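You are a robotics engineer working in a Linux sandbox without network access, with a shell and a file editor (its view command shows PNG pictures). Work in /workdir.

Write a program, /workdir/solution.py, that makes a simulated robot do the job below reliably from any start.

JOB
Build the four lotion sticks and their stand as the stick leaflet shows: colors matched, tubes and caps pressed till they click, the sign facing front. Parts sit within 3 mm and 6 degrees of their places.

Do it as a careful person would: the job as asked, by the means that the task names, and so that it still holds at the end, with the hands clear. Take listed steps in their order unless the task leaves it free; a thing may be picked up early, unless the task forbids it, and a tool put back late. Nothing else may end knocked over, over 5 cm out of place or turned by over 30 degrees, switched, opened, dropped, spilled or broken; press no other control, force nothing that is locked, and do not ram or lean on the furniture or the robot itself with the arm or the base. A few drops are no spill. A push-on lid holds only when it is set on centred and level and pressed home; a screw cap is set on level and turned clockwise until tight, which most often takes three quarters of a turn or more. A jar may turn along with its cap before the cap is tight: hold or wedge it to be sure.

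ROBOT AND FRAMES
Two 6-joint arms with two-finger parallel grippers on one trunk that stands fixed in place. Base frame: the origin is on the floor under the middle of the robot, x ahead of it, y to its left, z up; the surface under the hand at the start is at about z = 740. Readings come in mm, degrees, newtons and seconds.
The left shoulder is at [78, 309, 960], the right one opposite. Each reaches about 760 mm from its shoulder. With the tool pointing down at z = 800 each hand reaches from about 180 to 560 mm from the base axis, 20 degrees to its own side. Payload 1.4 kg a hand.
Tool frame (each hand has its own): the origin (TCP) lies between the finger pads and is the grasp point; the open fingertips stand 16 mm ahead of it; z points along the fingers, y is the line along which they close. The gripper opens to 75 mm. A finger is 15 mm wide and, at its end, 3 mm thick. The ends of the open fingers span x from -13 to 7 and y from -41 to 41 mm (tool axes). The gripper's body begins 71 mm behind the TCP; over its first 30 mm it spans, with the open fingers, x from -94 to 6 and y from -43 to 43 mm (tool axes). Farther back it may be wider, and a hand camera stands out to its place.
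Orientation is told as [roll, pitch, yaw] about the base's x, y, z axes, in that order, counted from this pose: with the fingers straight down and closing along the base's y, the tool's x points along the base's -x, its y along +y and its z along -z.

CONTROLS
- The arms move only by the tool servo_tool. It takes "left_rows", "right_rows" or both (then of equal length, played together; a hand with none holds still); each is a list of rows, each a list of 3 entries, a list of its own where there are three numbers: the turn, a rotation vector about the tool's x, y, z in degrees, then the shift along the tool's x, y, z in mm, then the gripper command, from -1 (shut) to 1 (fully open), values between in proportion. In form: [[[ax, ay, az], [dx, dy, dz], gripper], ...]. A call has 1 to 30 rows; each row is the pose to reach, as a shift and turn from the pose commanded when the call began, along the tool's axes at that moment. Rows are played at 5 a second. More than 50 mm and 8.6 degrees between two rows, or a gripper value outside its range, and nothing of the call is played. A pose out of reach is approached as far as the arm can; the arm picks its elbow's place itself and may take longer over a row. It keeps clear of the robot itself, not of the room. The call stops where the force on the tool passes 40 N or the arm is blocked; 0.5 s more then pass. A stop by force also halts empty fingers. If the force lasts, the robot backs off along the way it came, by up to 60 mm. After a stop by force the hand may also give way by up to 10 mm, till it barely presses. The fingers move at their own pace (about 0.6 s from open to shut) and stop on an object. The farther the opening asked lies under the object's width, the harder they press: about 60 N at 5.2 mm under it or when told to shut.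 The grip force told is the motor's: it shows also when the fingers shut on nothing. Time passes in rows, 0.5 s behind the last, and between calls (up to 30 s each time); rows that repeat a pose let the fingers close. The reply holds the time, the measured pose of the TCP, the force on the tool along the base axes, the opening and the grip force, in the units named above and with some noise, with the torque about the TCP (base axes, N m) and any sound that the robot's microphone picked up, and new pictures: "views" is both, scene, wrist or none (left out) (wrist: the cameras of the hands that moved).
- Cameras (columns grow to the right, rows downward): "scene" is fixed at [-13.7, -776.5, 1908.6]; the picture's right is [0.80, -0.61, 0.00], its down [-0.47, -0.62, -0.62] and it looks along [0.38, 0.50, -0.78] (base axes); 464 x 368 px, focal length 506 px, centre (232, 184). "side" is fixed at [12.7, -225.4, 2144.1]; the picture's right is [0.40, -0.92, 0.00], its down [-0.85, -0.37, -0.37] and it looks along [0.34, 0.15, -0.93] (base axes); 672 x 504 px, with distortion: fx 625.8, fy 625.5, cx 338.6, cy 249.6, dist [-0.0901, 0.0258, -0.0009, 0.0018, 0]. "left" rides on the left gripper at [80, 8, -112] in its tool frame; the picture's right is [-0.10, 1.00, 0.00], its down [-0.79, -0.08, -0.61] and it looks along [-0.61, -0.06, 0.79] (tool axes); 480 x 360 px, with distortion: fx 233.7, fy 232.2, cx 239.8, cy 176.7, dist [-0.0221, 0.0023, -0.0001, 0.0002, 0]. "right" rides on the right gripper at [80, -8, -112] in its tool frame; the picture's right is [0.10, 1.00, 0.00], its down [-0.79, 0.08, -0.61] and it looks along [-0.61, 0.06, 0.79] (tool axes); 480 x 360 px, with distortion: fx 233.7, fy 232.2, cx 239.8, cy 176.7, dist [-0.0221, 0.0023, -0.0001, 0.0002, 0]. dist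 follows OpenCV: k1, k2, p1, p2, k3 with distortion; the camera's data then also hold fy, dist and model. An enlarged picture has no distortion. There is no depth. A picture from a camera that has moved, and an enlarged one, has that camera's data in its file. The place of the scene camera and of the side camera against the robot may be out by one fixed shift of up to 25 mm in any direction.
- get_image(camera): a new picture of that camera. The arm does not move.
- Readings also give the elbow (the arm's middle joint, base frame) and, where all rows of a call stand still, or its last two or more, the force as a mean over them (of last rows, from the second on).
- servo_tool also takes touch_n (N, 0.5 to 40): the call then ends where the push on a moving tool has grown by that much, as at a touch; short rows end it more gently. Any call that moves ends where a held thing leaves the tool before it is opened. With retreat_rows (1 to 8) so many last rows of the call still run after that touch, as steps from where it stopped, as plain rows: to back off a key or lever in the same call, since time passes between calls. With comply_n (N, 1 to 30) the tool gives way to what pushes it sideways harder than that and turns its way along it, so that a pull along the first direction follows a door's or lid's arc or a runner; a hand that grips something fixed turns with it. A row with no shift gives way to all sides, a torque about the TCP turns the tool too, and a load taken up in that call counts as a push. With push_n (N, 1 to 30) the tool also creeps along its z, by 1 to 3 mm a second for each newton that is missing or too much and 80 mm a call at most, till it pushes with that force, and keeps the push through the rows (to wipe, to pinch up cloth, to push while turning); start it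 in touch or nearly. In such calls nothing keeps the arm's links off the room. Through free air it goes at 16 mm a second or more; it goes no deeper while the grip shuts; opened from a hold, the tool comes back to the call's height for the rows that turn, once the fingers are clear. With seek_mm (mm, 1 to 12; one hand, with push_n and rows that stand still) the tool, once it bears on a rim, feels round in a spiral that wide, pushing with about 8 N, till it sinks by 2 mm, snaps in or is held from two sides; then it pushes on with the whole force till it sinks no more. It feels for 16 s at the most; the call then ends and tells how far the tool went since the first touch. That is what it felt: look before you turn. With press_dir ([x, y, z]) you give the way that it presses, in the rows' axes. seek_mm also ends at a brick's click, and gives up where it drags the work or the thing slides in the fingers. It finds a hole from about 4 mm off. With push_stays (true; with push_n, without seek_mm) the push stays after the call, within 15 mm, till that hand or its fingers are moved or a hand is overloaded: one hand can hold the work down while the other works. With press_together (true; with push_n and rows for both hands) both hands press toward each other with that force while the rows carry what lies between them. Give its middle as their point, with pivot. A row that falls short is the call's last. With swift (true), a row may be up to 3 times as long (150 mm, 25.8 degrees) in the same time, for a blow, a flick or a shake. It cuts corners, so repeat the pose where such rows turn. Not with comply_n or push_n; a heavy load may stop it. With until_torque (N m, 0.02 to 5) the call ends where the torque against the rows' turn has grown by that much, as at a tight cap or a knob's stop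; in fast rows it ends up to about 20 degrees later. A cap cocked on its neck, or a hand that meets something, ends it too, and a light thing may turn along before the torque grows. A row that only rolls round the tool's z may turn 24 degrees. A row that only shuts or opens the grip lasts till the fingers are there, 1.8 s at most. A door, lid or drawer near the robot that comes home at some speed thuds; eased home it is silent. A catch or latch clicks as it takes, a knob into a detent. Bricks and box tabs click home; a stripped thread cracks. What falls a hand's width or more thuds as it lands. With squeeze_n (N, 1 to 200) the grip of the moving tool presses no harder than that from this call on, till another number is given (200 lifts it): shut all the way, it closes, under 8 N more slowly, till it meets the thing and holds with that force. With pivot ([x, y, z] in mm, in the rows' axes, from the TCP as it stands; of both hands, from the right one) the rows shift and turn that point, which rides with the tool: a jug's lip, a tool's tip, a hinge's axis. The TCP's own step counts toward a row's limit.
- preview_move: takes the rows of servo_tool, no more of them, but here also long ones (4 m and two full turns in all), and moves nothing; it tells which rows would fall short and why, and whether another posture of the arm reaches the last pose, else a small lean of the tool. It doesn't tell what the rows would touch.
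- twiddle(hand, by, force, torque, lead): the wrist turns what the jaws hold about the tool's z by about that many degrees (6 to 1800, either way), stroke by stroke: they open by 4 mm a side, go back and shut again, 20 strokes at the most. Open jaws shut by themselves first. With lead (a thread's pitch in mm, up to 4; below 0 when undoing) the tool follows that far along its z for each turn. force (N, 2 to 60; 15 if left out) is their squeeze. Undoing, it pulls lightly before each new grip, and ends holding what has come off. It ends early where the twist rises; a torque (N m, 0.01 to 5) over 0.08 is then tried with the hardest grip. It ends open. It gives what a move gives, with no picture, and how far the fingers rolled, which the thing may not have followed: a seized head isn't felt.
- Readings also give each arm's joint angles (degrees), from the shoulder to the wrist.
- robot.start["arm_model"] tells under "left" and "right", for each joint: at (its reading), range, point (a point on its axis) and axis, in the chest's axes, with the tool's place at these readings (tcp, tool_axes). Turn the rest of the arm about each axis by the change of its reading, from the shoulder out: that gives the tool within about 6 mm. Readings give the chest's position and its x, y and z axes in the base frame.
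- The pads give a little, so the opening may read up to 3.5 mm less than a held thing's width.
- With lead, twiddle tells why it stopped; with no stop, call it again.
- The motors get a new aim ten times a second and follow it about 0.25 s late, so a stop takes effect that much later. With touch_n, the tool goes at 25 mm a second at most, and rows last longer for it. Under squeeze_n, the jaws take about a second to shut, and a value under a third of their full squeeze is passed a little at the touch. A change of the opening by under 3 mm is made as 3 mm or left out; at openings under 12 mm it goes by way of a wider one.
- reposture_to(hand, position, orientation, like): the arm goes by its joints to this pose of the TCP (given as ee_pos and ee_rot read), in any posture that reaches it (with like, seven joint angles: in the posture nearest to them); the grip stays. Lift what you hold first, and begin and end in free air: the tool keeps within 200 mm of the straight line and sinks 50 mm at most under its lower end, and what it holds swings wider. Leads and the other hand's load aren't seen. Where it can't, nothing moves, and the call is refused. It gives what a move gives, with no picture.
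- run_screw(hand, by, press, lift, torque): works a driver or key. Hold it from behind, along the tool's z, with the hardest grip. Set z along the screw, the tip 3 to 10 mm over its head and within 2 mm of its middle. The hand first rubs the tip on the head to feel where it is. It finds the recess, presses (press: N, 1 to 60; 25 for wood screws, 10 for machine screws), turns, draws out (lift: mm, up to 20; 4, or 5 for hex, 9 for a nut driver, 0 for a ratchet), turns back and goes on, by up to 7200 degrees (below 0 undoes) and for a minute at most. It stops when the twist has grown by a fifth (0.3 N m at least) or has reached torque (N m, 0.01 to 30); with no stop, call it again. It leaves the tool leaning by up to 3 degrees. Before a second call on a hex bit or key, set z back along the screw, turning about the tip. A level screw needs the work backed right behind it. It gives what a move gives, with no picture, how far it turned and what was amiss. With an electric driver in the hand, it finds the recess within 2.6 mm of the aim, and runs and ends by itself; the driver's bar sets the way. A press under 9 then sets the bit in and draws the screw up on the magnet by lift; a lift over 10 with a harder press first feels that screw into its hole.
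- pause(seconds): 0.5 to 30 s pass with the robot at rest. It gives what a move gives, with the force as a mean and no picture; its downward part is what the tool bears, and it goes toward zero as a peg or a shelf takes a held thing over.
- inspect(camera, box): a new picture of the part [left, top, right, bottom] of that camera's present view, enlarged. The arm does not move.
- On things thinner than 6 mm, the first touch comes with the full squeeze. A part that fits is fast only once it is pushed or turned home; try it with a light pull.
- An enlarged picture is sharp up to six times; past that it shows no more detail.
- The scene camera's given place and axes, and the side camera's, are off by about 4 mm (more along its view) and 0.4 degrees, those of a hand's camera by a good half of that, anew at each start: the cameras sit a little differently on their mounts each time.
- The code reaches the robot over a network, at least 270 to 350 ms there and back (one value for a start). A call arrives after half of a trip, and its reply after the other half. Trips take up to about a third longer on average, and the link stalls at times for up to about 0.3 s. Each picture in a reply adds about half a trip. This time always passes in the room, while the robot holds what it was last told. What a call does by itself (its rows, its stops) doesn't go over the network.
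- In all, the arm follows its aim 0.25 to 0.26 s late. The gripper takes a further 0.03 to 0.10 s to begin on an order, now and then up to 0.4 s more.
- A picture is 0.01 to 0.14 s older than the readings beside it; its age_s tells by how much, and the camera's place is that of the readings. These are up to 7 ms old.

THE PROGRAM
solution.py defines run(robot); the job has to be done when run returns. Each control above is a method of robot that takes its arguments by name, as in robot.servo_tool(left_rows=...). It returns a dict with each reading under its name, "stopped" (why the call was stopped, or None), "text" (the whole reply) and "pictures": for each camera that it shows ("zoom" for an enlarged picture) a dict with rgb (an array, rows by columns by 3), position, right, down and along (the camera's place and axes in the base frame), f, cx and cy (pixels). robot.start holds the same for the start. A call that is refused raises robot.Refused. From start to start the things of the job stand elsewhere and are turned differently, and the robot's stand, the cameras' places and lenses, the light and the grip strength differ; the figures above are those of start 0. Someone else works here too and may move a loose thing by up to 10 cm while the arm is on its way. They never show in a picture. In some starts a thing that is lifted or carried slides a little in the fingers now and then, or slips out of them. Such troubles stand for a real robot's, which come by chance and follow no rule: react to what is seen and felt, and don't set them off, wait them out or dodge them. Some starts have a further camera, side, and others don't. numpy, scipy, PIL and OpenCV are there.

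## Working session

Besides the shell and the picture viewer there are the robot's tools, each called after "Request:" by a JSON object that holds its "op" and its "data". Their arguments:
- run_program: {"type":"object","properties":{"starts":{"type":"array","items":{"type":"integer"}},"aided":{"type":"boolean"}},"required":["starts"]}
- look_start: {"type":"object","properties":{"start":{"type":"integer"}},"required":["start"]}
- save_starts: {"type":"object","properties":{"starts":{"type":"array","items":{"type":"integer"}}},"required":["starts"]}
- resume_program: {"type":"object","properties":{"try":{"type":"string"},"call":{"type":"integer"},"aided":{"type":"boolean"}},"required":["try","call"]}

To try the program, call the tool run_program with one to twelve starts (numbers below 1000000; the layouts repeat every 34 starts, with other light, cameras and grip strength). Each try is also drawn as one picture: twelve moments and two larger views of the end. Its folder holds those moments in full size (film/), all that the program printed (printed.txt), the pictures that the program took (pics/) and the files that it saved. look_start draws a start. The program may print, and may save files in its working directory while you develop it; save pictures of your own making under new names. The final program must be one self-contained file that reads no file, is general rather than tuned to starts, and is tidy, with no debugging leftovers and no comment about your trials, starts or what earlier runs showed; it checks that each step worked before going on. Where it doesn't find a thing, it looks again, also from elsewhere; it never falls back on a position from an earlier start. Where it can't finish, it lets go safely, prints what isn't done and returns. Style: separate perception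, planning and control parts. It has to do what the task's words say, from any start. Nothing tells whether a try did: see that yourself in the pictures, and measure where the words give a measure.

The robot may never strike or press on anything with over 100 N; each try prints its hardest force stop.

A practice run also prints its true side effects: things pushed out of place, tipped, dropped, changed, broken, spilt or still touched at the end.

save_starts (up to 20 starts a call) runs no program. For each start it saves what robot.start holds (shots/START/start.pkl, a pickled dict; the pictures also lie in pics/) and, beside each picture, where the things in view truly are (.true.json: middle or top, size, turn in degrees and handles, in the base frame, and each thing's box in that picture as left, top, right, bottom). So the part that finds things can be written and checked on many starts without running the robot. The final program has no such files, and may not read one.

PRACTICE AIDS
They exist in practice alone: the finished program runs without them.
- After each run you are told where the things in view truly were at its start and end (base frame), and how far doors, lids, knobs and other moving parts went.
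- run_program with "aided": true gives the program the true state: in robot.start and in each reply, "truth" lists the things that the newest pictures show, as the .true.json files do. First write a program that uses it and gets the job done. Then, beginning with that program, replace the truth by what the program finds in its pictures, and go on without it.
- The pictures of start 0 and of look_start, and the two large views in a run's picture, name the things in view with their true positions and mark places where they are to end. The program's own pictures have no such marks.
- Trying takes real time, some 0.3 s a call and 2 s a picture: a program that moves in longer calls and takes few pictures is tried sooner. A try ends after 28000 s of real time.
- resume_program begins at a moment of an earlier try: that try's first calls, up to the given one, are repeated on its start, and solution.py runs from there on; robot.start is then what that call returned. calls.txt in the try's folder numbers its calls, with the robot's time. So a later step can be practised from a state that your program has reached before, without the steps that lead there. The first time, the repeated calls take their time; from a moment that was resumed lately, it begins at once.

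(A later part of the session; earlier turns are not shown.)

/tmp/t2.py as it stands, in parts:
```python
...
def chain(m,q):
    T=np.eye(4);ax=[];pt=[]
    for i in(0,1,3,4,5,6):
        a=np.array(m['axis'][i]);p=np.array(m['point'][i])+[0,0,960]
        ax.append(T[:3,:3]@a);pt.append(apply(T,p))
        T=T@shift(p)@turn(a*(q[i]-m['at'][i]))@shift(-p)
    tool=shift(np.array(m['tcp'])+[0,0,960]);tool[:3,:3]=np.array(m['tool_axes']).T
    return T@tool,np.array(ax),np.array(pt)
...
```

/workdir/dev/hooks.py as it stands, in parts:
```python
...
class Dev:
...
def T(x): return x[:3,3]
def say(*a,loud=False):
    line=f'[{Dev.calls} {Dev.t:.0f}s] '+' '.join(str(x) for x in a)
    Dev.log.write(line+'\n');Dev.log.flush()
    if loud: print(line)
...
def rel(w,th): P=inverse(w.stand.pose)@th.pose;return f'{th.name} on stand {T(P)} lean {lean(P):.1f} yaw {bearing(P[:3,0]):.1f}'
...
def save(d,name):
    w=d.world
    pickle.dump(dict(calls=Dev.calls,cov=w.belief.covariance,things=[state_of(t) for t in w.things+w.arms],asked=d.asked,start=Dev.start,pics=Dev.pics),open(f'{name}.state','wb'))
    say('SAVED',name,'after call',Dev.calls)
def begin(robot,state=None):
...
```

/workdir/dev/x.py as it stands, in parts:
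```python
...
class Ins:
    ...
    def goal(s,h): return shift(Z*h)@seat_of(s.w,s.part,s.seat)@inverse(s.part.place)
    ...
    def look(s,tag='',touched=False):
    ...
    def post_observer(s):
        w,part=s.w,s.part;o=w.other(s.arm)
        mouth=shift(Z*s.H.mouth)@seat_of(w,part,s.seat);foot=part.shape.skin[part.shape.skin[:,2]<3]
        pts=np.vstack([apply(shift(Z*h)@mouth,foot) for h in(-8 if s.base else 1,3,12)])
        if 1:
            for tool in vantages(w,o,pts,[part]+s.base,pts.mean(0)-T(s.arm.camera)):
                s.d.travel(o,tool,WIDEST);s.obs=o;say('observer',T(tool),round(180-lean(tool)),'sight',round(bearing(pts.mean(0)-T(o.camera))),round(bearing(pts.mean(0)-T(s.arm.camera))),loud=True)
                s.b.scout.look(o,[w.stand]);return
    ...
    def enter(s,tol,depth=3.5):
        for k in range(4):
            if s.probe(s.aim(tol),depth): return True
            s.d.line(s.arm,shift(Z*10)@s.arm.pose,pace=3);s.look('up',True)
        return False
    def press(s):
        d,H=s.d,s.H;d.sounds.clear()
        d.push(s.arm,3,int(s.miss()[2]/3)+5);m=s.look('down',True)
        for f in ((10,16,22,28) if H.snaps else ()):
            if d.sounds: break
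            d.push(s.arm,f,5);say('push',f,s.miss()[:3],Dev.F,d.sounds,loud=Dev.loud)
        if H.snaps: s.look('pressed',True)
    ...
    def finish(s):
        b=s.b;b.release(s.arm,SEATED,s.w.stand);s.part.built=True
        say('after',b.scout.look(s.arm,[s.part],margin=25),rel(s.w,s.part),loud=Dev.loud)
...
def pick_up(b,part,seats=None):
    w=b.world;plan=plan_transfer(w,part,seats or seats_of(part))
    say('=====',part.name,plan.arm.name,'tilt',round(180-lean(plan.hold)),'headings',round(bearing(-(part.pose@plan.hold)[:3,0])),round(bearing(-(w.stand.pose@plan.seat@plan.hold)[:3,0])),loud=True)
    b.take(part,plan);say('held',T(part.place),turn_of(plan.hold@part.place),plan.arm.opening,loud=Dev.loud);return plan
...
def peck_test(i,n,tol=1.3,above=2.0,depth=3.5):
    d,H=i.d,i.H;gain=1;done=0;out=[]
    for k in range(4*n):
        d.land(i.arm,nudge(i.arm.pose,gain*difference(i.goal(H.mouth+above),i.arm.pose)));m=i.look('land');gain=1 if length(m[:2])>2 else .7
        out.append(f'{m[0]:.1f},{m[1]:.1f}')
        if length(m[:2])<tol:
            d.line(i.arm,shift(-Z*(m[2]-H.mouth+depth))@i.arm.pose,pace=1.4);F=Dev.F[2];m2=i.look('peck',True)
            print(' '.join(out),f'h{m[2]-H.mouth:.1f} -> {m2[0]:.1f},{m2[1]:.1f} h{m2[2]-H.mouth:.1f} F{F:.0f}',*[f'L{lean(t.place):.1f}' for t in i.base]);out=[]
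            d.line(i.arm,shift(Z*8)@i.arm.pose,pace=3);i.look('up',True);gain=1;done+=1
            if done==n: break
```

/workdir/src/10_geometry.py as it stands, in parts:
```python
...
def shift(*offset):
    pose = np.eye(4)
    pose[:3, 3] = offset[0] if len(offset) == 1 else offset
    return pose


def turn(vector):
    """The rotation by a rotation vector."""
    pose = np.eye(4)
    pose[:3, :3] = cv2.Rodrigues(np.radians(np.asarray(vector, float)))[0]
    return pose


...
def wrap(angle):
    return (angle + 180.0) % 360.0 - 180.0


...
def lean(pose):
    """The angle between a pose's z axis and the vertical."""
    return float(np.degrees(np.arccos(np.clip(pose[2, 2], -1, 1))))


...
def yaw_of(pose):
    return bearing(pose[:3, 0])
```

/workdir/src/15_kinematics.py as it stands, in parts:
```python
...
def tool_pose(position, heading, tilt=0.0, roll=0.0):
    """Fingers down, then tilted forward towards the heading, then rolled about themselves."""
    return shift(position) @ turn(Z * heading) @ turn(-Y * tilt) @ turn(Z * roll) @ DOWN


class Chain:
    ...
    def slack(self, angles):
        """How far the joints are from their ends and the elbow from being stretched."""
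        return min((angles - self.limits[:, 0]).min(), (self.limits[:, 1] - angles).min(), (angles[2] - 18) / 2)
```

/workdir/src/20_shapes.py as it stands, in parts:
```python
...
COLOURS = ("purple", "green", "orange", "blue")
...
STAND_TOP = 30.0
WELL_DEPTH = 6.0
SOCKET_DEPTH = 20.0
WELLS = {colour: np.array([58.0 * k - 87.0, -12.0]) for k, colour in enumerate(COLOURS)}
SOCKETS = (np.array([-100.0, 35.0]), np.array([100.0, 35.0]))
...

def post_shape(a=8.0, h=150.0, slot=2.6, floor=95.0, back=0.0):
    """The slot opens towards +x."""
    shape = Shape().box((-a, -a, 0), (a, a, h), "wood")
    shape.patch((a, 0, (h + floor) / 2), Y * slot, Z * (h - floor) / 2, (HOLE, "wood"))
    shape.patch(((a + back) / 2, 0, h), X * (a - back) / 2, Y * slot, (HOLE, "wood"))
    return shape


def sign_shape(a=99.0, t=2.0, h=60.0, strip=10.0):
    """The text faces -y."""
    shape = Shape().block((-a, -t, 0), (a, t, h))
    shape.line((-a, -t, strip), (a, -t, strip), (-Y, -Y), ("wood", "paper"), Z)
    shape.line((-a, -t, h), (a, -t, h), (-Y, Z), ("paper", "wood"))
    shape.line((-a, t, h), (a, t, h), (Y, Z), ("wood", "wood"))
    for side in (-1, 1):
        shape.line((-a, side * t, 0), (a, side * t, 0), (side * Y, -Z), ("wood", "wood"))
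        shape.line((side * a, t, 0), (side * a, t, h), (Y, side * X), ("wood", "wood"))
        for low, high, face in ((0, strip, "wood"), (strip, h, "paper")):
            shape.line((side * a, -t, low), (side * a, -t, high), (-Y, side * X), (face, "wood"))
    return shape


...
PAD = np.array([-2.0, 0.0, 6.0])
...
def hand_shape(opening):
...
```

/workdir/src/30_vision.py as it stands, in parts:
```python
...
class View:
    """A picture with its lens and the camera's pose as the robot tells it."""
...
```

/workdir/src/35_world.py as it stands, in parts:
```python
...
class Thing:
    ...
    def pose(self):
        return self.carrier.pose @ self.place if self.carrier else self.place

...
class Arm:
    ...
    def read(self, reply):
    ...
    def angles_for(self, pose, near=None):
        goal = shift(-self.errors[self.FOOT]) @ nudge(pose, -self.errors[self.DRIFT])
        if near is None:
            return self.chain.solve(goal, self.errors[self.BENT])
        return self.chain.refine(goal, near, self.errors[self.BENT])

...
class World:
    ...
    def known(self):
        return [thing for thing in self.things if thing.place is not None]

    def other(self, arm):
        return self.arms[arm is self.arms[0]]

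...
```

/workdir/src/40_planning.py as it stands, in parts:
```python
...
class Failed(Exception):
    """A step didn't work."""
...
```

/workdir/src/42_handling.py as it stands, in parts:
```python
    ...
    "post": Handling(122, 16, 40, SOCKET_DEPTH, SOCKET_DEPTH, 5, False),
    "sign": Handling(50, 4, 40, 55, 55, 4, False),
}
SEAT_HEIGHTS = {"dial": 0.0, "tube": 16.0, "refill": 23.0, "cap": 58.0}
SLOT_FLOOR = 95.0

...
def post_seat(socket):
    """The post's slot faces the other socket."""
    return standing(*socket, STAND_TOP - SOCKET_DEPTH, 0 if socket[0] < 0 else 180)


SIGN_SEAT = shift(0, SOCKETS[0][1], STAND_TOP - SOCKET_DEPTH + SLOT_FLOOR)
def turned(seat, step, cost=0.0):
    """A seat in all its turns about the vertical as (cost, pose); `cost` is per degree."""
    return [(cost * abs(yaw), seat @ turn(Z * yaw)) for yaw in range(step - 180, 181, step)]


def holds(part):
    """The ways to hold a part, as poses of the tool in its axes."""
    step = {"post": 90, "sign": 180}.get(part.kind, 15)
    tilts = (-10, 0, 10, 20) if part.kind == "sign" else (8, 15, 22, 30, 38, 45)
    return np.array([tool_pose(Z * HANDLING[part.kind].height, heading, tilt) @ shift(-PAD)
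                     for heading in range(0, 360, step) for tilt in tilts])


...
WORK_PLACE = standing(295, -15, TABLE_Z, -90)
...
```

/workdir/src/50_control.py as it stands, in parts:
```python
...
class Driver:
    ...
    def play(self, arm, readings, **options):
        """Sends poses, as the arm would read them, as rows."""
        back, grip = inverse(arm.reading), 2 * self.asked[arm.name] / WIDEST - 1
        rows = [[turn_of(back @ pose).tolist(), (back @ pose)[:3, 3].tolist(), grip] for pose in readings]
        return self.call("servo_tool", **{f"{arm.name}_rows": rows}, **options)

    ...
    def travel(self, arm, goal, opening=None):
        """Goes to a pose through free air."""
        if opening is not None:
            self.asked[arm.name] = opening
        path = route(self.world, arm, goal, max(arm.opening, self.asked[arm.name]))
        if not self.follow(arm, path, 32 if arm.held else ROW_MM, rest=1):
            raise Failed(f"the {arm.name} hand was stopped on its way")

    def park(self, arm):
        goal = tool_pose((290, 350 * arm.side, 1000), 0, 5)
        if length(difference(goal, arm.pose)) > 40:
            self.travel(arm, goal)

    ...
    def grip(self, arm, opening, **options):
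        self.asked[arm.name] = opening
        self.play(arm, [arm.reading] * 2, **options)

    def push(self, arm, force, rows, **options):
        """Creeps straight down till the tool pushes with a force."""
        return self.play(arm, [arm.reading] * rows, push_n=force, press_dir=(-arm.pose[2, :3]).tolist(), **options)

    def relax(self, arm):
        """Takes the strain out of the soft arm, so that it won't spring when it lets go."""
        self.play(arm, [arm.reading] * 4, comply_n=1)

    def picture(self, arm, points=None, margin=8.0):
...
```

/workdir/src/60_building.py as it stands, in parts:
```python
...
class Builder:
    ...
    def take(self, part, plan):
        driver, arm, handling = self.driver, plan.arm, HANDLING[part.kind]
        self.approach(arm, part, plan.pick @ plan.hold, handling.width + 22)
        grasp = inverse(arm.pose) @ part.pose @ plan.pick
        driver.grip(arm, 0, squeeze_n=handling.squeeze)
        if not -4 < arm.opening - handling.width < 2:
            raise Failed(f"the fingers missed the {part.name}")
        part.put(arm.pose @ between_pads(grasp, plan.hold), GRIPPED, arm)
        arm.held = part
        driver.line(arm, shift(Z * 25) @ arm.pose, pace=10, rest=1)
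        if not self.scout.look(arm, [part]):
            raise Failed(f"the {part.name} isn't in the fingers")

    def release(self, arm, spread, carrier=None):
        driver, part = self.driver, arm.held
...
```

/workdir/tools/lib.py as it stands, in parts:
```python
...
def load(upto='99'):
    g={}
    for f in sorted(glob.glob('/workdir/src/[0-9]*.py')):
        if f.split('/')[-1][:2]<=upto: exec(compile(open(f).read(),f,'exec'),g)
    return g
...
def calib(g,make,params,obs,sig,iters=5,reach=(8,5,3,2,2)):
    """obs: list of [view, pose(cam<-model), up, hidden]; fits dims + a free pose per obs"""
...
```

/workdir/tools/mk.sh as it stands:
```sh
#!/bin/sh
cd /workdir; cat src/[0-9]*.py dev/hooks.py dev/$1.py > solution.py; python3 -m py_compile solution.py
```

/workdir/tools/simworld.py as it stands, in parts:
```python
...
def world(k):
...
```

```bash
cd /workdir && cat > /tmp/a.py <<'E'
import numpy as np
np.set_printoptions(precision=2,suppress=True,linewidth=200)
o=np.zeros(6);L=[];prev=None
for l in open('runs/017_start6/moves.txt'):
    f=l.split()
    if f[1]!='r': continue
    v=np.array(f[5:],float).reshape(3,6);o=o+v[1]-v[2]
    if f[2]=='8': L.append((prev=='8',o.copy(),v[1]-v[0]))
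    prev=f[2]
O=np.array([x[1] for x in L]);first=np.array([not x[0] for x in L])
print('mean first',O[first].mean(0),'sd',O[first].std(0));print('mean later',O[~first].mean(0),'sd',O[~first].std(0))
for x in L[6:24]: print(int(x[0]),x[1]-O.mean(0),x[2])
E
python3 /tmp/a.py
```

```text
mean first [-0.24  0.09 -0.43  0.41 -0.26 -0.36] sd [0.07 0.2  0.43 0.31 0.12 0.16]
mean later [-0.21  0.13 -0.42  0.44 -0.24 -0.31] sd [0.08 0.2  0.38 0.32 0.12 0.16]
1 [-0.08 -0.13  0.46 -0.39  0.14  0.03] [ 0.06  0.13  0.39 -1.08  0.05  0.28]
0 [-0.05  0.13 -0.3   0.26  0.04  0.04] [-0.05 -0.09  0.17  0.24 -0.07 -0.25]
1 [ 0.12 -0.01  0.2  -0.29  0.07  0.18] [-0.01  0.2  -0.25 -0.03  0.01  0.05]
0 [ 0.05  0.16 -0.61  0.38 -0.01  0.18] [ 0.05 -0.41  0.58 -0.33  0.05  0.12]
1 [-0.07  0.06  0.26 -0.32 -0.15  0.01] [-0.04  0.59 -0.91  0.29 -0.1   0.01]
1 [ 0.04  0.07 -0.51  0.57 -0.06 -0.14] [-0.04 -0.12  0.77 -0.61 -0.09 -0.11]
0 [-0.06 -0.01 -0.28  0.2   0.05 -0.06] [-0.01  0.02  0.19  0.06  0.03 -0.22]
1 [-0.01  0.06  0.13  0.08  0.03 -0.02] [-0.05  0.07  0.13 -0.45  0.09  0.04]
1 [ 0.06  0.23 -0.6   0.43  0.02 -0.05] [ 0.04  0.11  0.31 -0.23  0.    0.05]
1 [-0.01  0.16 -0.16  0.12 -0.   -0.09] [ 0.05  0.3  -0.69  0.25 -0.02 -0.03]
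0 [-0.13 -0.13  0.32 -0.24 -0.27 -0.16] [ 0.06 -0.29  0.25  0.07  0.05 -0.  ]
0 [-0.02  0.28 -0.27  0.13 -0.11  0.04] [-0.06  0.16 -0.65  0.69 -0.04  0.23]
1 [-0.06  0.25 -0.2   0.08 -0.13  0.  ] [ 0.    0.55  1.46 -2.01  0.    0.  ]
0 [-0.1   0.02 -0.14  0.06 -0.21 -0.13] [-0.06 -0.32  0.39 -0.07 -0.09 -0.15]
1 [-0.07  0.05 -0.3   0.23 -0.07 -0.3 ] [-0.03  0.04  0.2  -0.5  -0.04 -0.13]
0 [ 0.14 -0.11  0.46 -0.42  0.2   0.21] [ 0.08 -0.12  0.26 -0.11  0.18  0.2 ]
1 [ 0.03  0.14  0.32 -0.23  0.29  0.2 ] [ 0.    0.54  1.43 -1.97 -0.    0.  ]
0 [ 0.    0.   -0.08  0.04 -0.12 -0.07] [ 0.08 -0.19  0.51 -0.16  0.29  0.11]
```

```bash
cd /workdir && grep -E "fit[0-9]+ [fs]Pos" runs/009_start1/dev.txt | cut -c1-60 | head -20; grep -E "fit[0-9]+ Sig" runs/009_start1/dev.txt | cut -c1-60 | head; sed -n 1,14p tools/mont.py
```

```text
[19 14s]   fit33 fPos:0.70 (1) seen 1.00 [ 0.4 -0.2 -0.2 -0.
[19 14s]   fit34 fPos:0.55 (1) seen 1.00 [ 0.2  0.3  0.1  0.
[19 14s]   fit35 fPos:0.65 (1) seen 1.00 [-0.2 -0.3  0.1 -0.
[19 14s]   fit36 fPos:0.71 (1) seen 1.00 [ 0.7  0.4 -0.2 -0.
[19 14s]   fit37 fPos:0.34 (1) seen 1.00 [-0.2 -0.1 -0.  -0.
[20 14s]   fit38 fPos:0.72 (1) seen 0.67 [-0.   1.5  0.1 -0.
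[20 14s]   fit39 fPos:0.56 (1) seen 0.73 [-0.   1.5  0.1 -0.
[20 14s]   fit40 fPos:0.60 (1) seen 0.73 [ 0.1  1.5  0.1 -0.
[20 14s]   fit41 fPos:0.83 (1) seen 0.67 [-0.3  1.8  0.1 -0.
[21 14s]   fit42 sPos:0.23 (1) seen 1.00 [ 0.1  0.   0.1 -0.
[21 14s]   fit43 sPos:0.24 (1) seen 1.00 [ 0.4  0.6  0.  -0.
[21 14s]   fit44 sPos:0.23 (1) seen 1.00 [ 0.1  0.4 -0.  -0.
[21 14s]   fit45 sPos:0.24 (1) seen 1.00 [-0.3  0.2 -0.2  0.
[21 14s]   fit46 sPos:0.19 (1) seen 1.00 [-0.2 -0.5 -0.1  0.
[24 29s]   fit48 sPos:0.56 (1) seen 1.00 [ 0.1  1.2  0.2 -0.
[24 29s]   fit49 sPos:0.56 (1) seen 1.00 [-0.1  0.5  0.3 -0.
[24 29s]   fit50 sPos:0.68 (1) seen 1.00 [-0.2 -0.3  0.3 -0.
[24 29s]   fit51 sPos:0.56 (1) seen 1.00 [ 0.2  1.2  0.3 -0.
[24 29s]   fit52 sPos:0.53 (1) seen 1.00 [-0.   0.2  0.  -0.
[25 29s]   fit53 sPos:0.86 (1) seen 0.65 [-0.3  1.4  0.5 -0.
[42 42s]   fit80 Sig:0.73 (1) seen 0.81 [ 0.5 -0.3  0.6  0. 
[42 42s]   fit81 Sig:0.73 (1) seen 0.81 [ 0.5 -0.2  0.6  0. 
[42 42s]   fit82 Sig:0.65 (1) seen 0.75 [ 0.4 -0.2  0.6  0. 
[42 42s]   fit83 Sig:0.73 (1) seen 0.81 [ 0.3 -0.1  0.6  0. 
import sys
from PIL import Image, ImageDraw
def mont(files,out,cols=3,scale=1.0,label=True):
    ims=[Image.open(f).convert('RGB') for f in files]
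    w=int(max(i.width for i in ims)*scale);h=int(max(i.height for i in ims)*scale)
    rows=(len(ims)+cols-1)//cols
    W=Image.new('RGB',(w*cols,h*rows))
    for k,i in enumerate(ims):
        i=i.resize((int(i.width*scale),int(i.height*scale)),Image.LANCZOS)
        if label: ImageDraw.Draw(i).text((3,3),files[k].split('/')[-1],fill=(255,255,0))
        W.paste(i,((k%cols)*w,(k//cols)*h))
    W.save(out)
if __name__=='__main__':
    mont(sys.argv[4:],sys.argv[1],int(sys.argv[2]),float(sys.argv[3]))
```

```bash
cd /workdir && cat > /tmp/a.py <<'E'
import pickle,cv2,numpy as np
ims=[]
for f in ('009_start1/fit/0041','009_start1/fit/0053','009_start1/fit/0083'):
    p=pickle.load(open(f'runs/{f}.pkl','rb'));im=(255*(p['pic']['rgb']/255.)**.7).astype(np.uint8)[...,::-1]
    ims.append(np.vstack([im,cv2.imread(f'runs/{f}.jpg')]))
cv2.imwrite('/tmp/m.png',np.hstack(ims))
E
python3 /tmp/a.py
```

```text
(no output)
```

View /tmp/m.png

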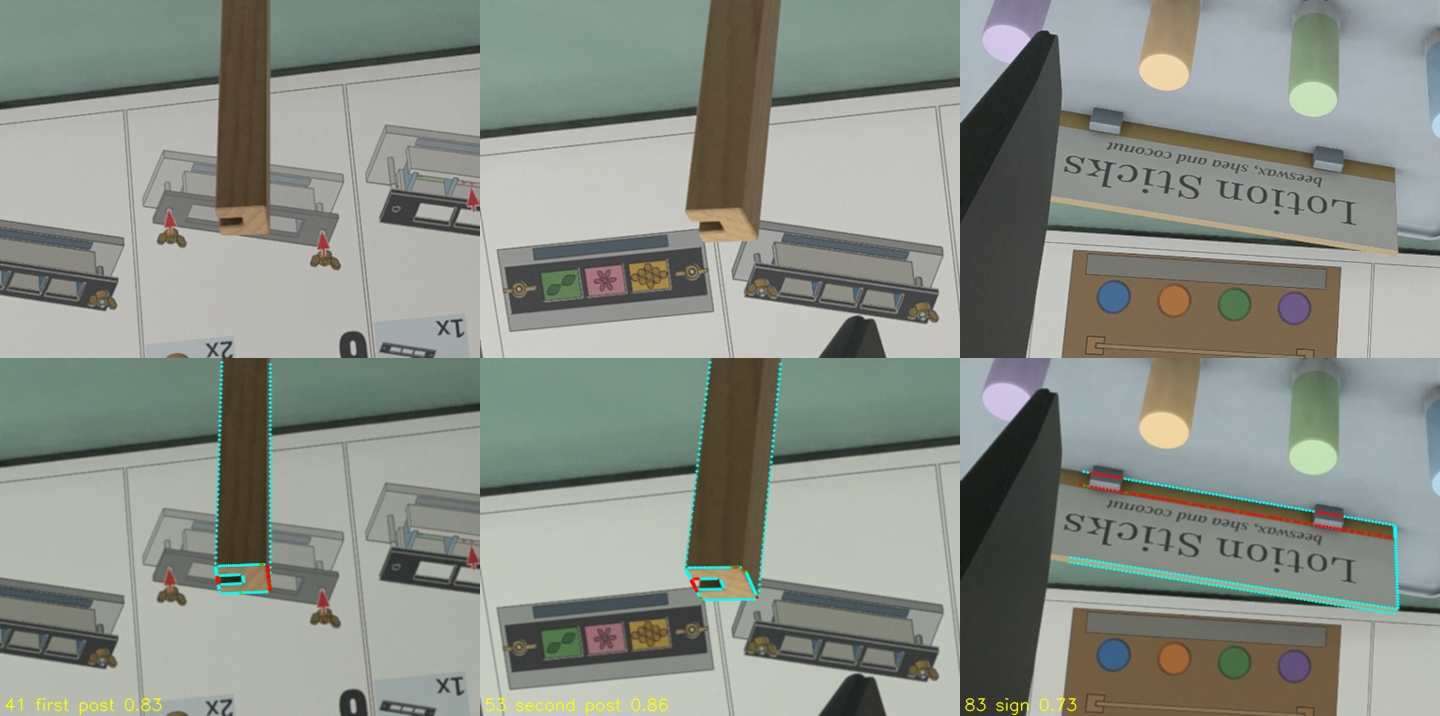

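```bash
cd /workdir && cat > tools/cal.py <<'E'
import sys,glob,pickle,numpy as np
sys.path.insert(0,'/workdir/tools')
from lib import *
g=load('35');globals().update(g)
def shape_of(n):
    k=n.split()[-1];c=n.split()[0]
    return g[k+'_shape'](*([c] if c in COLOURS else []))
def observations(kind,runs,least=.6,most=40,first=False,seen=.3):
    obs=[];last=None
    for f in sorted(sum((glob.glob(f'/workdir/runs/{r}/fit/*.pkl') for r in runs),[])):
        p=pickle.load(open(f,'rb'))
        for k,n in enumerate(p['names'][:1 if first else 9]):
            if n.endswith(kind) and p['support'][k]>least and p['seen'][k]>seen and p['pic']['f']/p['poses'][k][2,3]>1.5:
                key=(n,p['pic']['rgb'][::40,::40].tobytes())
                hid=[(shape_of(m) if m else hand_shape(round(p['openings'][j])),q) for j,(m,q) in enumerate(p['hidden'])]+[(shape_of(m),q) for j,(m,q) in enumerate(zip(p['names'],p['poses'])) if j!=k]
                o=[View(p['pic'],p['gain']),p['poses'][k],p['up'],hid,(n.split()[0],) if n.split()[0] in COLOURS else (),key,p['support'][k]]
                old=[x for x in obs if x[5]==key]
                if old and old[0][6]>=o[6]: continue
                obs=[x for x in obs if x[5]!=key]+[o]
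    obs=obs[::1+len(obs)//most];print(kind,len(obs),'views');return [o[:5] for o in obs]
E
cat > /tmp/a.py <<'E'
exec(open('/workdir/tools/cal.py').read())
R=['009_start1','009_start6','009_start18','015_start6']
calib(g,post_shape,dict(a=8,h=150,slot=2.6,floor=99,back=0.),observations('post',R,.7,first=True),dict(a=.01,h=.5,slot=.5,floor=4,back=1))
calib(g,sign_shape,dict(a=99,t=2,h=60,strip=12),observations('sign',R,.6,first=True),dict(a=.1,t=.3,h=.5,strip=2))
E
python3 /tmp/a.py; python3 -c "
import json
for t in json.load(open('/workdir/shots/0/pics/000_side.true.json'))['things']:
    if 'purple' in t['name'] or t['name'] in('slotted post','wooden sign','counter stand'): print({k:v for k,v in t.items() if k not in('box',)})" 2>&1 | cut -c1-250
```

```text
post 18 views
{'a': '8.00±0.01', 'h': '149.89±0.45', 'slot': '2.44±0.04', 'floor': '99.74±0.55', 'back': '0.04±0.06'} [0.79 0.35]
sign 3 views
{'a': '99.00±0.10', 't': '2.13±0.05', 'h': '59.79±0.42', 'strip': '11.72±0.12'} [0.91 0.16]
{'name': 'counter stand', 'centre': [567.0, -139.0, 755.0], 'size': [260.0, 110.0, 31.0], 'yaw': -89.0, 'tilt': 0, 'foot_top_z': [740.0, 771.0]}
{'name': 'purple twist dial', 'centre': [489.0, 224.0, 772.0], 'size': [30.0, 30.0, 55.0], 'yaw': -92.0, 'tilt': 0, 'foot_top_z': [745.0, 800.0]}
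{'name': 'purple balm refill', 'centre': [556.0, -540.0, 774.0], 'size': [23.0, 23.0, 58.0], 'yaw': -95.0, 'tilt': 0, 'foot_top_z': [745.0, 803.0]}
{'name': 'slotted post', 'centre': [661.0, 303.0, 820.0], 'size': [16.0, 16.0, 150.0], 'yaw': -92.0, 'tilt': 0, 'foot_top_z': [745.0, 895.0]}
{'name': 'slotted post', 'centre': [658.0, 203.0, 820.0], 'size': [16.0, 16.0, 150.0], 'yaw': -92.0, 'tilt': 0, 'foot_top_z': [745.0, 895.0]}
{'name': 'wooden sign', 'centre': [659.0, -449.0, 775.0], 'size': [198.0, 4.0, 60.0], 'yaw': -95.0, 'tilt': 0, 'foot_top_z': [745.0, 805.0]}
{'name': 'purple tube', 'centre': [566.0, 288.0, 771.0], 'size': [30.0, 30.0, 52.0], 'yaw': -92.0, 'tilt': 0, 'foot_top_z': [745.0, 797.0]}
{'name': 'purple cap', 'centre': [498.0, -336.0, 760.0], 'size': [32.0, 32.0, 30.0], 'yaw': -95.0, 'tilt': 0, 'foot_top_z': [745.0, 775.0]}
```

```bash
cd /workdir && sed -i 's/slot=2.6, floor=95.0, back=0.0/slot=2.5, floor=100.0, back=0.0/; s/h=60.0, strip=10.0/h=60.0, strip=11.8/; s/^SOCKET_DEPTH = 20.0/SOCKET_DEPTH = 19.5/' src/20_shapes.py && sed -i 's/^SLOT_FLOOR = 95.0/SLOT_FLOOR = 100.0/; s/"sign": Handling(50, 4, 40, 55, 55, 4, False)/"sign": Handling(50, 4, 40, 50, 50, 4, False)/' src/42_handling.py && python3 - <<'E'
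p='src/50_control.py';s=open(p).read()
s=s.replace("""        self.play(arm, [arm.reading] * 4, comply_n=1)
""","""        self.push(arm, 1, 5, comply_n=1)
""")
open(p,'w').write(s)
E
cat > dev/e11.py <<'E'
exec(open('/workdir/dev/x.py').read())
def run(robot):
    d=begin(robot,'/workdir/runs/015_start6/post_hover.state');w=d.world;b=Builder(d);a=w.arms[0];part=a.held
    try:
        i=Ins(b,part,post_seat(SOCKETS[0]),w.arms[1]);i.look();peck_test(i,8)
        for t in Dev.reply.get('truth',{}).get('things',[]) if isinstance(Dev.reply.get('truth'),dict) else Dev.reply.get('truth',[]):
            if 'purple' in t['name'] or 'stand' in t['name']: print(t['name'],t['foot_top_z'],t['centre'])
        print([f'{t.name} {T(t.place)} {lean(t.place):.1f}' for t in w.known() if t.colour=='purple'])
        Dev.loud=True
        if i.enter(1.0): i.press();i.finish();save(d,'post1')
        Dev.loud=False
        part=w.parts['post'][1]
        for k in range(3):
            plan=pick_up(b,part,turned(post_seat(SOCKETS[1]),90,1.0));print('seat yaw',yaw_of(plan.seat))
            i=Ins(b,part,plan.seat);d.travel(i.arm,i.goal(45));i.post_observer();i.look('high')
            if not i.enter(1.0): raise Failed('entry')
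            i.press();i.finish();print(rel(w,part))
            if abs(wrap(yaw_of(part.place)-180))<20: break
        save(d,'post2')
        part=w.parts['sign'][0];plan=pick_up(b,part,[(0,SIGN_SEAT)]);Dev.loud=True
        i=Ins(b,part,plan.seat);d.park(w.other(i.arm));d.travel(i.arm,i.goal(70));save(d,'sign_high');i.post_observer();i.look('high');save(d,'sign_hover')
    except Exception as e:
        say(traceback.format_exc()[-700:],loud=True)
E
tools/mk.sh e11
```

```text
(no output)
```

Request:
{"op": "resume_program", "data": {"try": "015_start6", "call": 543, "aided": true}}

```text
start 6: the program ran to its end; ended at 1263 s after 234 calls; force stops 0; side effects: stick sign is still touched; picture: runs/018_start6/film.png
truly, at the start (base frame, mm): counter stand middle [488.0, -65.0, 755.0], turned -85.0 degrees; purple twist dial middle [490.0, 216.0, 772.0], turned -85.0 degrees; purple balm refill middle [564.0, -514.0, 774.0], turned -82.0 degrees; green twist dial middle [478.0, 348.0, 772.0], turned -85.0 degrees; green balm refill middle [547.0, -383.0, 774.0], turned -82.0 degrees; orange twist dial middle [496.0, 151.0, 772.0], turned -85.0 degrees; orange balm refill middle [555.0, -449.0, 774.0], turned -82.0 degrees; blue twist dial middle [484.0, 282.0, 772.0], turned -85.0 degrees; blue balm refill middle [538.0, -318.0, 774.0], turned -82.0 degrees; slotted post middle [652.0, 315.0, 820.0], turned -85.0 degrees; slotted post middle [661.0, 215.0, 820.0], turned -85.0 degrees; wooden sign middle [645.0, -403.0, 775.0], turned -82.0 degrees; purple tube middle [559.0, 289.0, 771.0], turned -85.0 degrees; purple cap middle [463.0, -328.0, 760.0], turned -82.0 degrees; green tube middle [571.0, 158.0, 771.0], turned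 -85.0 degrees; green cap middle [481.0, -459.0, 760.0], turned -82.0 degrees
truly, at the end (base frame, mm): counter stand middle [306.0, 1.0, 755.0], turned -92.0 degrees; purple twist dial middle [298.0, 89.0, 790.0], turned -162.0 degrees; purple balm refill middle [298.0, 89.0, 817.0], turned 0.0 degrees; green twist dial middle [295.0, 30.0, 790.0], turned -129.0 degrees; green balm refill middle [296.0, 30.0, 817.0], turned -8.0 degrees; orange twist dial middle [294.0, -27.0, 790.0], turned -128.0 degrees; orange balm refill middle [294.0, -27.0, 817.0], turned -26.0 degrees; blue twist dial middle [292.0, -85.0, 790.0], turned -147.0 degrees; blue balm refill middle [293.0, -84.0, 817.0], turned -47.0 degrees; slotted post middle [338.0, -100.0, 826.0], turned 88.0 degrees; slotted post middle [344.0, 100.0, 826.0], turned -90.0 degrees; wooden sign middle [643.0, -403.0, 776.0], turned -82.0 degrees; purple tube middle [298.0, 89.0, 807.0], turned -90.0 degrees; purple cap middle [298.0, 89.0, 838.0], turned -25.0 degrees; green tube middle [295.0, 30.0, 807.0], turned -91.0 degrees; green cap middle [295.0, 30.0, 838.0], turned -9.0 degrees
5.7,-4.3 0.4,1.2 h1.6 -> -0.0,0.2 h-4.1 F1
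-0.0,1.5 -1.3,1.6 0.4,-0.3 h1.4 -> 0.2,0.2 h-2.9 F2
0.4,0.1 h4.5 -> 0.1,0.2 h-4.3 F1
-1.8,1.8 0.5,-1.4 -0.2,-1.6 0.1,1.4 1.0,-0.2 h1.6 -> 1.6,-1.0 h0.2 F10
-1.2,-0.6 -1.1,0.7 -0.7,0.6 h2.6 -> -0.1,0.2 h-4.9 F2
-1.8,0.9 0.6,1.3 -1.1,-0.3 h2.7 -> 5.7,-0.6 h-2.8 F2
-0.9,0.5 h3.6 -> -0.4,0.1 h-2.8 F1
-1.3,1.6 -0.4,0.1 h3.2 -> -0.3,-0.0 h-3.7 F2
counter stand [740.0, 771.0] [306.0, 1.0, 755.0]
purple twist dial [763.0, 818.0] [298.0, 89.0, 790.0]
purple balm refill [788.0, 846.0] [298.0, 89.0, 817.0]
purple tube [781.0, 833.0] [298.0, 89.0, 807.0]
purple cap [823.0, 853.0] [298.0, 89.0, 838.0]
['purple dial [-87.  -12.7  24.2] 0.3', 'purple tube [-87.4 -11.4  40.2] 1.0', 'purple refill [-86.5  -9.8  60.5] 1.3', 'purple cap [-87.4 -11.4  82.5] 0.3']
[656 1065s] land0 first post [True, True] [ 0.2 -0.7 25.2] [ 0.1  0.  -0.1] grasp [71.4  0.2 96.9] F [-0.1 -0.2  1.2]
[659 1069s] probe first post [True, True] [-0.4 -0.  14.4] [ 0.2  0.1 -0.2] grasp [71.6  0.2 96.8] F [-1.5  1.2 -0.2]
[662 1074s] down first post [True, True] [ 0.  -0.7  0. ] [ 0.1  0.3 -0.5] grasp [72.3  0.2 95.9] F [-3.9  1.6  9.6]
[666 1081s] after True first post on stand [-98.8  35.2  10.4] lean 0.5 yaw -1.0
[666 1081s] ===== second post left tilt 30 headings 6 -92
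seat yaw -90.00000000000001
[682 1112s] observer [ 197.2 -145.9  902.2] 54 sight 45 -94
second post on stand [101.4  35.3   9.6] lean 0.4 yaw -89.7
[731 1182s] ===== second post right tilt 8 headings 88 -2
seat yaw 180.0
[743 1210s] observer [309.7  41.2 957.9] 42 sight -86 3
second post on stand [100.4  35.3  11.2] lean 1.4 yaw 179.9
[768 1244s] ===== sign right tilt 10 headings 97 88
[777 1262s] Traceback (most recent call last):
  File "solution.py", line 1670, in run
    part=w.parts['sign'][0];plan=pick_up(b,part,[(0,SIGN_SEAT)]);Dev.loud=True
                                 ~~~~~~~^^^^^^^^^^^^^^^^^^^^^^^^
  File "<string>", line 82, in pick_up
  File "solution.py", line 1559, in take
    raise Failed(f"the fingers missed the {part.name}")
<run_path>.Failed: the fingers missed the sign
```

```bash
cd /workdir; sed -n '/===== sign/,$p' runs/018_start6/dev.txt | cut -c1-220 | head -30; grep -E "SAVED" runs/018_start6/dev.txt; grep -E "comply|squeeze_n=200" runs/018_start6/dev.txt | cut -c1-200
```

```text
[768 1244s] ===== sign right tilt 10 headings 97 88
[769 1249s]   L n=14 [-18.5 320.5  32.4] err [1.8 1.4 1.2] at [ 291.6  351.4 1000.1] F [ 1.6  0.7 -0.4] w 74.8 0.1 
[770 1254s]   R n=17 [ 295.  -314.1  -85.3] err [-0.6 -4.6  7.7] at [ 615.6 -432.3  847.8] F [ 0.4 -0.1  1.7] w 26.3 0.1 
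[771 1254s]   fit270 Sig:0.62 (1) seen 0.83 [ 0.5 -0.3 -0.5 -0.  -0.4 -0.1] [-0.4  0.   0.1  0.   0.1  0. ]
[772 1256s]   R n=3 [  6.4  10.3 -26.7] err [ 0.2  1.4 -0.9] at [ 623.4 -420.8  819.8] F [-0.7  0.1  1.5] w 26.3 0.1 
[773 1256s]   fit271 Sig:0.57 (1) seen 0.81 [-0.8 -0.3 -0.1 -0.  -0.1 -0.1] [0.1 0.  0.  0.  0.  0. ]
[774 1258s]   R n=1 [  5.5   2.4 -13.7] err [-2.5  1.5 -1.5] at [ 625.9 -417.2  804.4] F [-9.1  1.7  0.8] w 26.3 0.1 
[775 1259s]   R n=1 [ 4.4 -0.2 -4.1] err [ 1.9 -0.2  1.2] at [ 632.1 -417.7  801.5] F [-2.5  0.4  0.4] w 26.3 0.1 
[776 1260s]   R n=1 [-1.8  0.2 -1.2] err [ 0.5  0.2 -1. ] at [ 630.8 -417.2  799.3] F [ 6.1 -1.1 -0.2] w 26.3 0.0 
[777 1262s]   R n=2 [0. 0. 0.] squeeze_n=40 err [-5.1 -1.6 -0.1] at [ 625.7 -418.7  799. ] F [-2.8  0.5  2.2] w 6.7 47.8 
[777 1262s] Traceback (most recent call last):
  File "solution.py", line 1670, in run
    part=w.parts['sign'][0];plan=pick_up(b,part,[(0,SIGN_SEAT)]);Dev.loud=True
                                 ~~~~~~~^^^^^^^^^^^^^^^^^^^^^^^^
  File "<string>", line 82, in pick_up
  File "solution.py", line 1559, in take
    raise Failed(f"the fingers missed the {part.name}")
<run_path>.Failed: the fingers missed the sign

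[666 1081s] SAVED post1 after call 666
[768 1244s] SAVED post2 after call 768
[663 1078s]   L n=5 [0. 0. 0.] push_n=1 comply_n=1 err [-0.9 -0.9  0.8] at [328.7  94.  874.9] F [ 0.8 -1.6  2.3] w 15.4 36.3 
[664 1079s]   L n=2 [0. 0. 0.] squeeze_n=200 err [-0.2  0.2 -0.5] at [328.5  94.2 874.4] F [ 1.3 -1.1  1.8] w 26.3 0.0 
[728 1179s]   L n=5 [0. 0. 0.] push_n=1 comply_n=1 err [-0.3 -0.5  0.8] at [ 327.3 -101.7  878.4] F [-1.3  2.2  1.7] w 15.4 37.9 
[729 1180s]   L n=2 [0. 0. 0.] squeeze_n=200 err [ 0.7 -0.3 -0.3] at [ 328.  -102.   878.1] F [-2.6  2.7  0.2] w 26.3 0.0 
[765 1241s]   R n=5 [0. 0. 0.] push_n=1 comply_n=1 err [ 0.3  0.4 -1.9] at [ 326.1 -104.9  886.7] F [-0.1 -0.2  0.9] w 15.4 37.1 
[766 1243s]   R n=2 [0. 0. 0.] squeeze_n=200 err [-0.5 -0.7 -1.5] at [ 325.6 -105.6  885.2] F [ 1.8  2.4 -0.3] w 26.3 0.1 
```

```bash
cd /workdir && python3 - <<'E'
p='src/20_shapes.py';s=open(p).read()
s=s.replace("WELL_DEPTH = 6.0","WELL_DEPTH = 7.0").replace("SOCKET_DEPTH = 19.5","SOCKET_DEPTH = 19.0")
open(p,'w').write(s)
p='src/42_handling.py';s=open(p).read()
s=s.replace('{"dial": 0.0, "tube": 16.0, "refill": 23.0, "cap": 58.0}','{"dial": 0.0, "tube": 18.0, "refill": 25.0, "cap": 60.0}')
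open(p,'w').write(s)
p='src/60_building.py';s=open(p).read()
s=s.replace("""        driver.grip(arm, 0, squeeze_n=handling.squeeze)
        if not -4 < arm.opening - handling.width < 2:
            raise Failed(f"the fingers missed the {part.name}")
""","""        driver.grip(arm, 0, squeeze_n=12)
""").replace("""pace=10, rest=1)
        if not self.scout.look(arm, [part]):""","""pace=10, rest=1)
        driver.grip(arm, 0, squeeze_n=handling.squeeze)
        if not -3 < arm.opening - handling.width < 2:
            raise Failed(f"the fingers missed the {part.name}")
        if not self.scout.look(arm, [part]):""")
open(p,'w').write(s)
E
cat > dev/e11.py <<'E'
exec(open('/workdir/dev/x.py').read())
def run(robot):
    d=begin(robot,'/workdir/runs/018_start6/post2.state');w=d.world;b=Builder(d);Dev.loud=True
    try:
        part=w.parts['sign'][0];plan=pick_up(b,part,[(0,SIGN_SEAT)])
        i=Ins(b,part,plan.seat);d.park(w.other(i.arm));d.travel(i.arm,i.goal(70));save(d,'sign_high');i.post_observer();i.look('high');i.look('high');save(d,'sign_hover')
        Dev.loud=False;peck_test(i,6,1.3,3)
    except Exception as e:
        say(traceback.format_exc()[-700:],loud=True)
E
tools/mk.sh e11
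```

```text
(no output)
```

Request:
{"op": "resume_program", "data": {"try": "018_start6", "call": 768}}

```text
start 6: the program ran to its end; ended at 1269 s after 14 calls; force stops 0; side effects: stick sign is still touched; picture: runs/019_start6/film.png
truly, at the start (base frame, mm): counter stand middle [488.0, -65.0, 755.0], turned -85.0 degrees; purple twist dial middle [490.0, 216.0, 772.0], turned -85.0 degrees; purple balm refill middle [564.0, -514.0, 774.0], turned -82.0 degrees; green twist dial middle [478.0, 348.0, 772.0], turned -85.0 degrees; green balm refill middle [547.0, -383.0, 774.0], turned -82.0 degrees; orange twist dial middle [496.0, 151.0, 772.0], turned -85.0 degrees; orange balm refill middle [555.0, -449.0, 774.0], turned -82.0 degrees; blue twist dial middle [484.0, 282.0, 772.0], turned -85.0 degrees; blue balm refill middle [538.0, -318.0, 774.0], turned -82.0 degrees; slotted post middle [652.0, 315.0, 820.0], turned -85.0 degrees; slotted post middle [661.0, 215.0, 820.0], turned -85.0 degrees; wooden sign middle [645.0, -403.0, 775.0], turned -82.0 degrees; purple tube middle [559.0, 289.0, 771.0], turned -85.0 degrees; purple cap middle [463.0, -328.0, 760.0], turned -82.0 degrees; green tube middle [571.0, 158.0, 771.0], turned -85.0 degrees; green cap middle [481.0, -459.0, 760.0], turned -82.0 degrees
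truly, at the end (base frame, mm): counter stand middle [306.0, 1.0, 755.0], turned -92.0 degrees; purple twist dial middle [298.0, 89.0, 790.0], turned -162.0 degrees; green twist dial middle [295.0, 30.0, 790.0], turned -129.0 degrees; orange twist dial middle [294.0, -27.0, 790.0], turned -128.0 degrees; blue twist dial middle [292.0, -85.0, 790.0], turned -147.0 degrees; slotted post middle [338.0, -100.0, 826.0], turned 88.0 degrees; slotted post middle [344.0, 100.0, 826.0], turned -90.0 degrees; wooden sign middle [639.0, -403.0, 792.0], turned -82.0 degrees; purple tube middle [298.0, 89.0, 807.0], turned -90.0 degrees; purple cap middle [298.0, 89.0, 838.0], turned -25.0 degrees; green tube middle [295.0, 30.0, 807.0], turned -91.0 degrees; green cap middle [295.0, 30.0, 838.0], turned -9.0 degrees; orange tube middle [294.0, -27.0, 807.0], turned -88.0 degrees; orange cap middle [294.0, -27.0, 839.0], turned -20.0 degrees; blue tube middle [292.0, -85.0, 807.0], turned -91.0 degrees; blue cap middle [292.0, -85.0, 839.0], turned 2.0 degrees
[768 0s] ===== sign right tilt 10 headings 97 88
[782 1269s] held [ 2.2 -0.  63. ] [-0.1  6.2  0.1] 4.8
[782 1269s] Traceback (most recent call last):
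  File "solution.py", line 1657, in run
    i=Ins(b,part,plan.seat);d.park(w.other(i.arm));d.travel(i.arm,i.goal(70));save(d,'sign_high');i.post_observer();i.look('high');i.look('high');save(d,'sign_hover')
                                                   ~~~~~~~~^^^^^^^^^^^^^^^^^^
  File "solution.py", line 1331, in travel
    path = route(self.world, arm, goal, max(arm.opening, self.asked[arm.name]))
  File "solution.py", line 1041, in route
    raise Failed(f"the {arm.name} hand can't reach {np.round(goal[:3, 3])}")
<run_path>.Failed: the right hand can't reach [330.  -8. 988.]
```

```bash
cd /workdir && cat > /tmp/a.py <<'E'
exec(open('/workdir/tools/simworld.py').read().split("if __name__")[0])
w=world(0);w.stand.place=WORK_PLACE
print('placing: min slack over heights 0..+75 (rows tilt, cols offset along sign x)')
for a,head in((w.arms[1],180),(w.arms[0],0)):
  print(a.name)
  for tilt in(0,5,10,15,20,30,40):
    row=[]
    for off in(-60,-30,0,30,60):
        hold=tool_pose((off,0,50),head,tilt)@shift(-PAD);s=[]
        for h in(0,75):
            q=a.angles_for(shift(Z*h)@WORK_PLACE@SIGN_SEAT@hold);s.append(-9 if q is None else a.chain.slack(q))
        row.append(f'{min(s):4.0f}')
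    print(tilt,*row)
print('pick: least lean with elbow>=20 / >=26 for (tilt,offset)')
for k in range(20):
    w=world(k);a=w.arms[1];p=w.parts['sign'][0];row=[]
    for tilt,off in((10,0),(10,-50),(20,0),(20,-50),(20,-70),(30,-70)):
        hold=tool_pose((off,0,50),180,tilt)@shift(-PAD);r=[]
        for lim in(20,26):
            for by in range(0,40,2):
                t=p.pose@shift(Z*50)@turn(X*by)@shift(-Z*50)@hold;q=a.angles_for(t)
                if q is not None and q[2]>=lim: break
            r.append(by)
        row.append(f'{r[0]:2}/{r[1]:2}')
    print(k,p.pose[:2,3],round(yaw_of(p.pose)),*row)
E
python3 /tmp/a.py
```

```text
placing: min slack over heights 0..+75 (rows tilt, cols offset along sign x)
right
0   -9   -9    0    4    7
5   -9    2    6    9   11
10    4    9   12   14   15
15   12   15   17   18   19
20   19   21   23   23   23
30   31   33   33   32   30
40   37   39   41   41   38
left
0    4    0   -9   -9   -9
5    9    6    2   -9   -9
10   14   12    9    4   -9
15   18   17   15   12    7
20   23   23   21   19   16
30   32   33   33   31   27
40   41   41   39   37   34
pick: least lean with elbow>=20 / >=26 for (tilt,offset)Traceback (most recent call last):
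  File "/tmp/a.py", line 16, in <module>
    w=world(k);a=w.arms[1];p=w.parts['sign'][0];row=[]
  File "<string>", line 8, in world
TypeError: list indices must be integers or slices, not str
```

```bash
cd /workdir && sed -i 's/;s=\[\]/;sl=[]/; s/;s.append/;sl.append/; s/min(s)/min(sl)/; s/for tilt,off in((10,0),(10,-50),(20,0),(20,-50),(20,-70),(30,-70))/for tilt,off in((10,0),(20,0),(15,-30),(15,-60),(20,-70),(10,40))/' /tmp/a.py && python3 /tmp/a.py | tail -21
```

```text
pick: least lean with elbow>=20 / >=26 for (tilt,offset)
0 [ 659. -449.] -95 22/22 24/24 22/22 20/20 20/20 24/24
1 [ 651. -415.] -98 18/18 18/20 18/18 18/18 18/18 18/20
2 [ 596. -310.] -89  2/ 4  4/ 4  2/ 4  2/ 4  2/ 4  4/ 4
3 [ 636. -325.] -88 12/12 14/14 12/12 12/12 12/12 14/14
4 [ 640. -333.] -89 12/14 14/14 12/14 12/12 12/12 14/14
5 [ 601. -381.] -100  6/ 6  6/ 6  6/ 6  6/ 6  6/ 6  6/ 6
6 [ 645. -403.] -82 16/18 20/22 16/16 14/14 14/16 20/22
7 [ 609. -451.] -89 10/12 14/14 10/10  8/ 8  8/10 14/14
8 [ 660. -434.] -89 22/22 24/26 20/22 20/20 20/20 24/24
9 [ 637. -298.] -93 12/12 12/12 12/12 12/14 12/12 12/12
10 [ 622. -401.] -94 10/12 12/12 10/10 10/10 10/10 12/12
11 [ 656. -437.] -95 20/20 22/22 20/20 18/20 20/20 22/22
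12 [ 596. -422.] -82  6/ 6 10/12  6/ 6  4/ 4  4/ 4 10/10
13 [ 651. -352.] -100 16/16 16/16 16/16 16/18 16/16 16/16
14 [ 615. -456.] -88 12/14 16/18 12/12 10/10 10/12 16/16
15 [ 595. -423.] -84  6/ 6 10/10  6/ 6  4/ 4  4/ 4 10/10
16 [ 645. -377.] -80 16/16 20/20 16/16 14/14 14/14 20/20
17 [ 614. -452.] -89 12/12 16/16 12/12 10/10 10/10 16/16
18 [ 585. -320.] -90  0/ 0  2/ 2  0/ 0  0/ 0  0/ 0  2/ 2
19 [ 603. -448.] -76 38/38 38/38 38/38  6/ 6  6/ 8 38/38
```

```bash
cd /workdir && sed -i 's/tilts = (-10, 0, 10, 20) if part.kind == "sign"/tilts = (20,) if part.kind == "sign"/' src/42_handling.py && python3 - <<'E'
p='dev/x.py';s=open(p).read()
s=s.replace("""out.append(f'{m[0]:.1f},{m[1]:.1f}')""","""out.append(f'{m[0]:.1f},{m[1]:.1f}'+(f'/{m[5]:.1f}' if i.part.kind=='sign' else ''))""")
s=s.replace("""F{F:.0f}',""","""F{F:.0f} t{m2[3]:.1f},{m2[5]:.1f}',""")
open(p,'w').write(s)
E
tools/mk.sh e11
```

```text
(no output)
```

Request:
{"op": "resume_program", "data": {"try": "018_start6", "call": 768}}

```text
start 6: the program ran to its end; ended at 1245 s after 0 calls; force stops 0; side effects: none; picture: runs/020_start6/film.png
truly, at the start (base frame, mm): counter stand middle [488.0, -65.0, 755.0], turned -85.0 degrees; purple twist dial middle [490.0, 216.0, 772.0], turned -85.0 degrees; purple balm refill middle [564.0, -514.0, 774.0], turned -82.0 degrees; green twist dial middle [478.0, 348.0, 772.0], turned -85.0 degrees; green balm refill middle [547.0, -383.0, 774.0], turned -82.0 degrees; orange twist dial middle [496.0, 151.0, 772.0], turned -85.0 degrees; orange balm refill middle [555.0, -449.0, 774.0], turned -82.0 degrees; blue twist dial middle [484.0, 282.0, 772.0], turned -85.0 degrees; blue balm refill middle [538.0, -318.0, 774.0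], turned -82.0 degrees; slotted post middle [652.0, 315.0, 820.0], turned -85.0 degrees; slotted post middle [661.0, 215.0, 820.0], turned -85.0 degrees; wooden sign middle [645.0, -403.0, 775.0], turned -82.0 degrees; purple tube middle [559.0, 289.0, 771.0], turned -85.0 degrees; purple cap middle [463.0, -328.0, 760.0], turned -82.0 degrees; green tube middle [571.0, 158.0, 771.0], turned -85.0 degrees; green cap middle [481.0, -459.0, 760.0], turned -82.0 degrees
truly, at the end (base frame, mm): counter stand middle [306.0, 1.0, 755.0], turned -92.0 degrees; purple twist dial middle [298.0, 89.0, 790.0], turned -162.0 degrees; green twist dial middle [295.0, 30.0, 790.0], turned -129.0 degrees; orange twist dial middle [294.0, -27.0, 790.0], turned -128.0 degrees; blue twist dial middle [292.0, -85.0, 790.0], turned -147.0 degrees; slotted post middle [338.0, -100.0, 826.0], turned 88.0 degrees; slotted post middle [344.0, 100.0, 826.0], turned -90.0 degrees; wooden sign middle [645.0, -403.0, 775.0], turned -82.0 degrees; purple tube middle [298.0, 89.0, 807.0], turned -90.0 degrees; purple cap middle [298.0, 89.0, 838.0], turned -25.0 degrees; green tube middle [295.0, 30.0, 807.0], turned -91.0 degrees; green cap middle [295.0, 30.0, 838.0], turned -9.0 degrees; orange tube middle [294.0, -27.0, 807.0], turned -88.0 degrees; orange cap middle [294.0, -27.0, 839.0], turned -20.0 degrees; blue tube middle [292.0, -85.0, 807.0], turned -91.0 degrees; blue cap middle [292.0, -85.0, 839.0], turned 2.0 degrees
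[768 0s] Traceback (most recent call last):
  File "solution.py", line 1656, in run
    part=w.parts['sign'][0];plan=pick_up(b,part,[(0,SIGN_SEAT)])
                                 ~~~~~~~^^^^^^^^^^^^^^^^^^^^^^^^
  File "<string>", line 80, in pick_up
  File "solution.py", line 1195, in plan_transfer
    raise Failed(f"no hand can bring the {part.name} to its place")
<run_path>.Failed: no hand can bring the sign to its place
```

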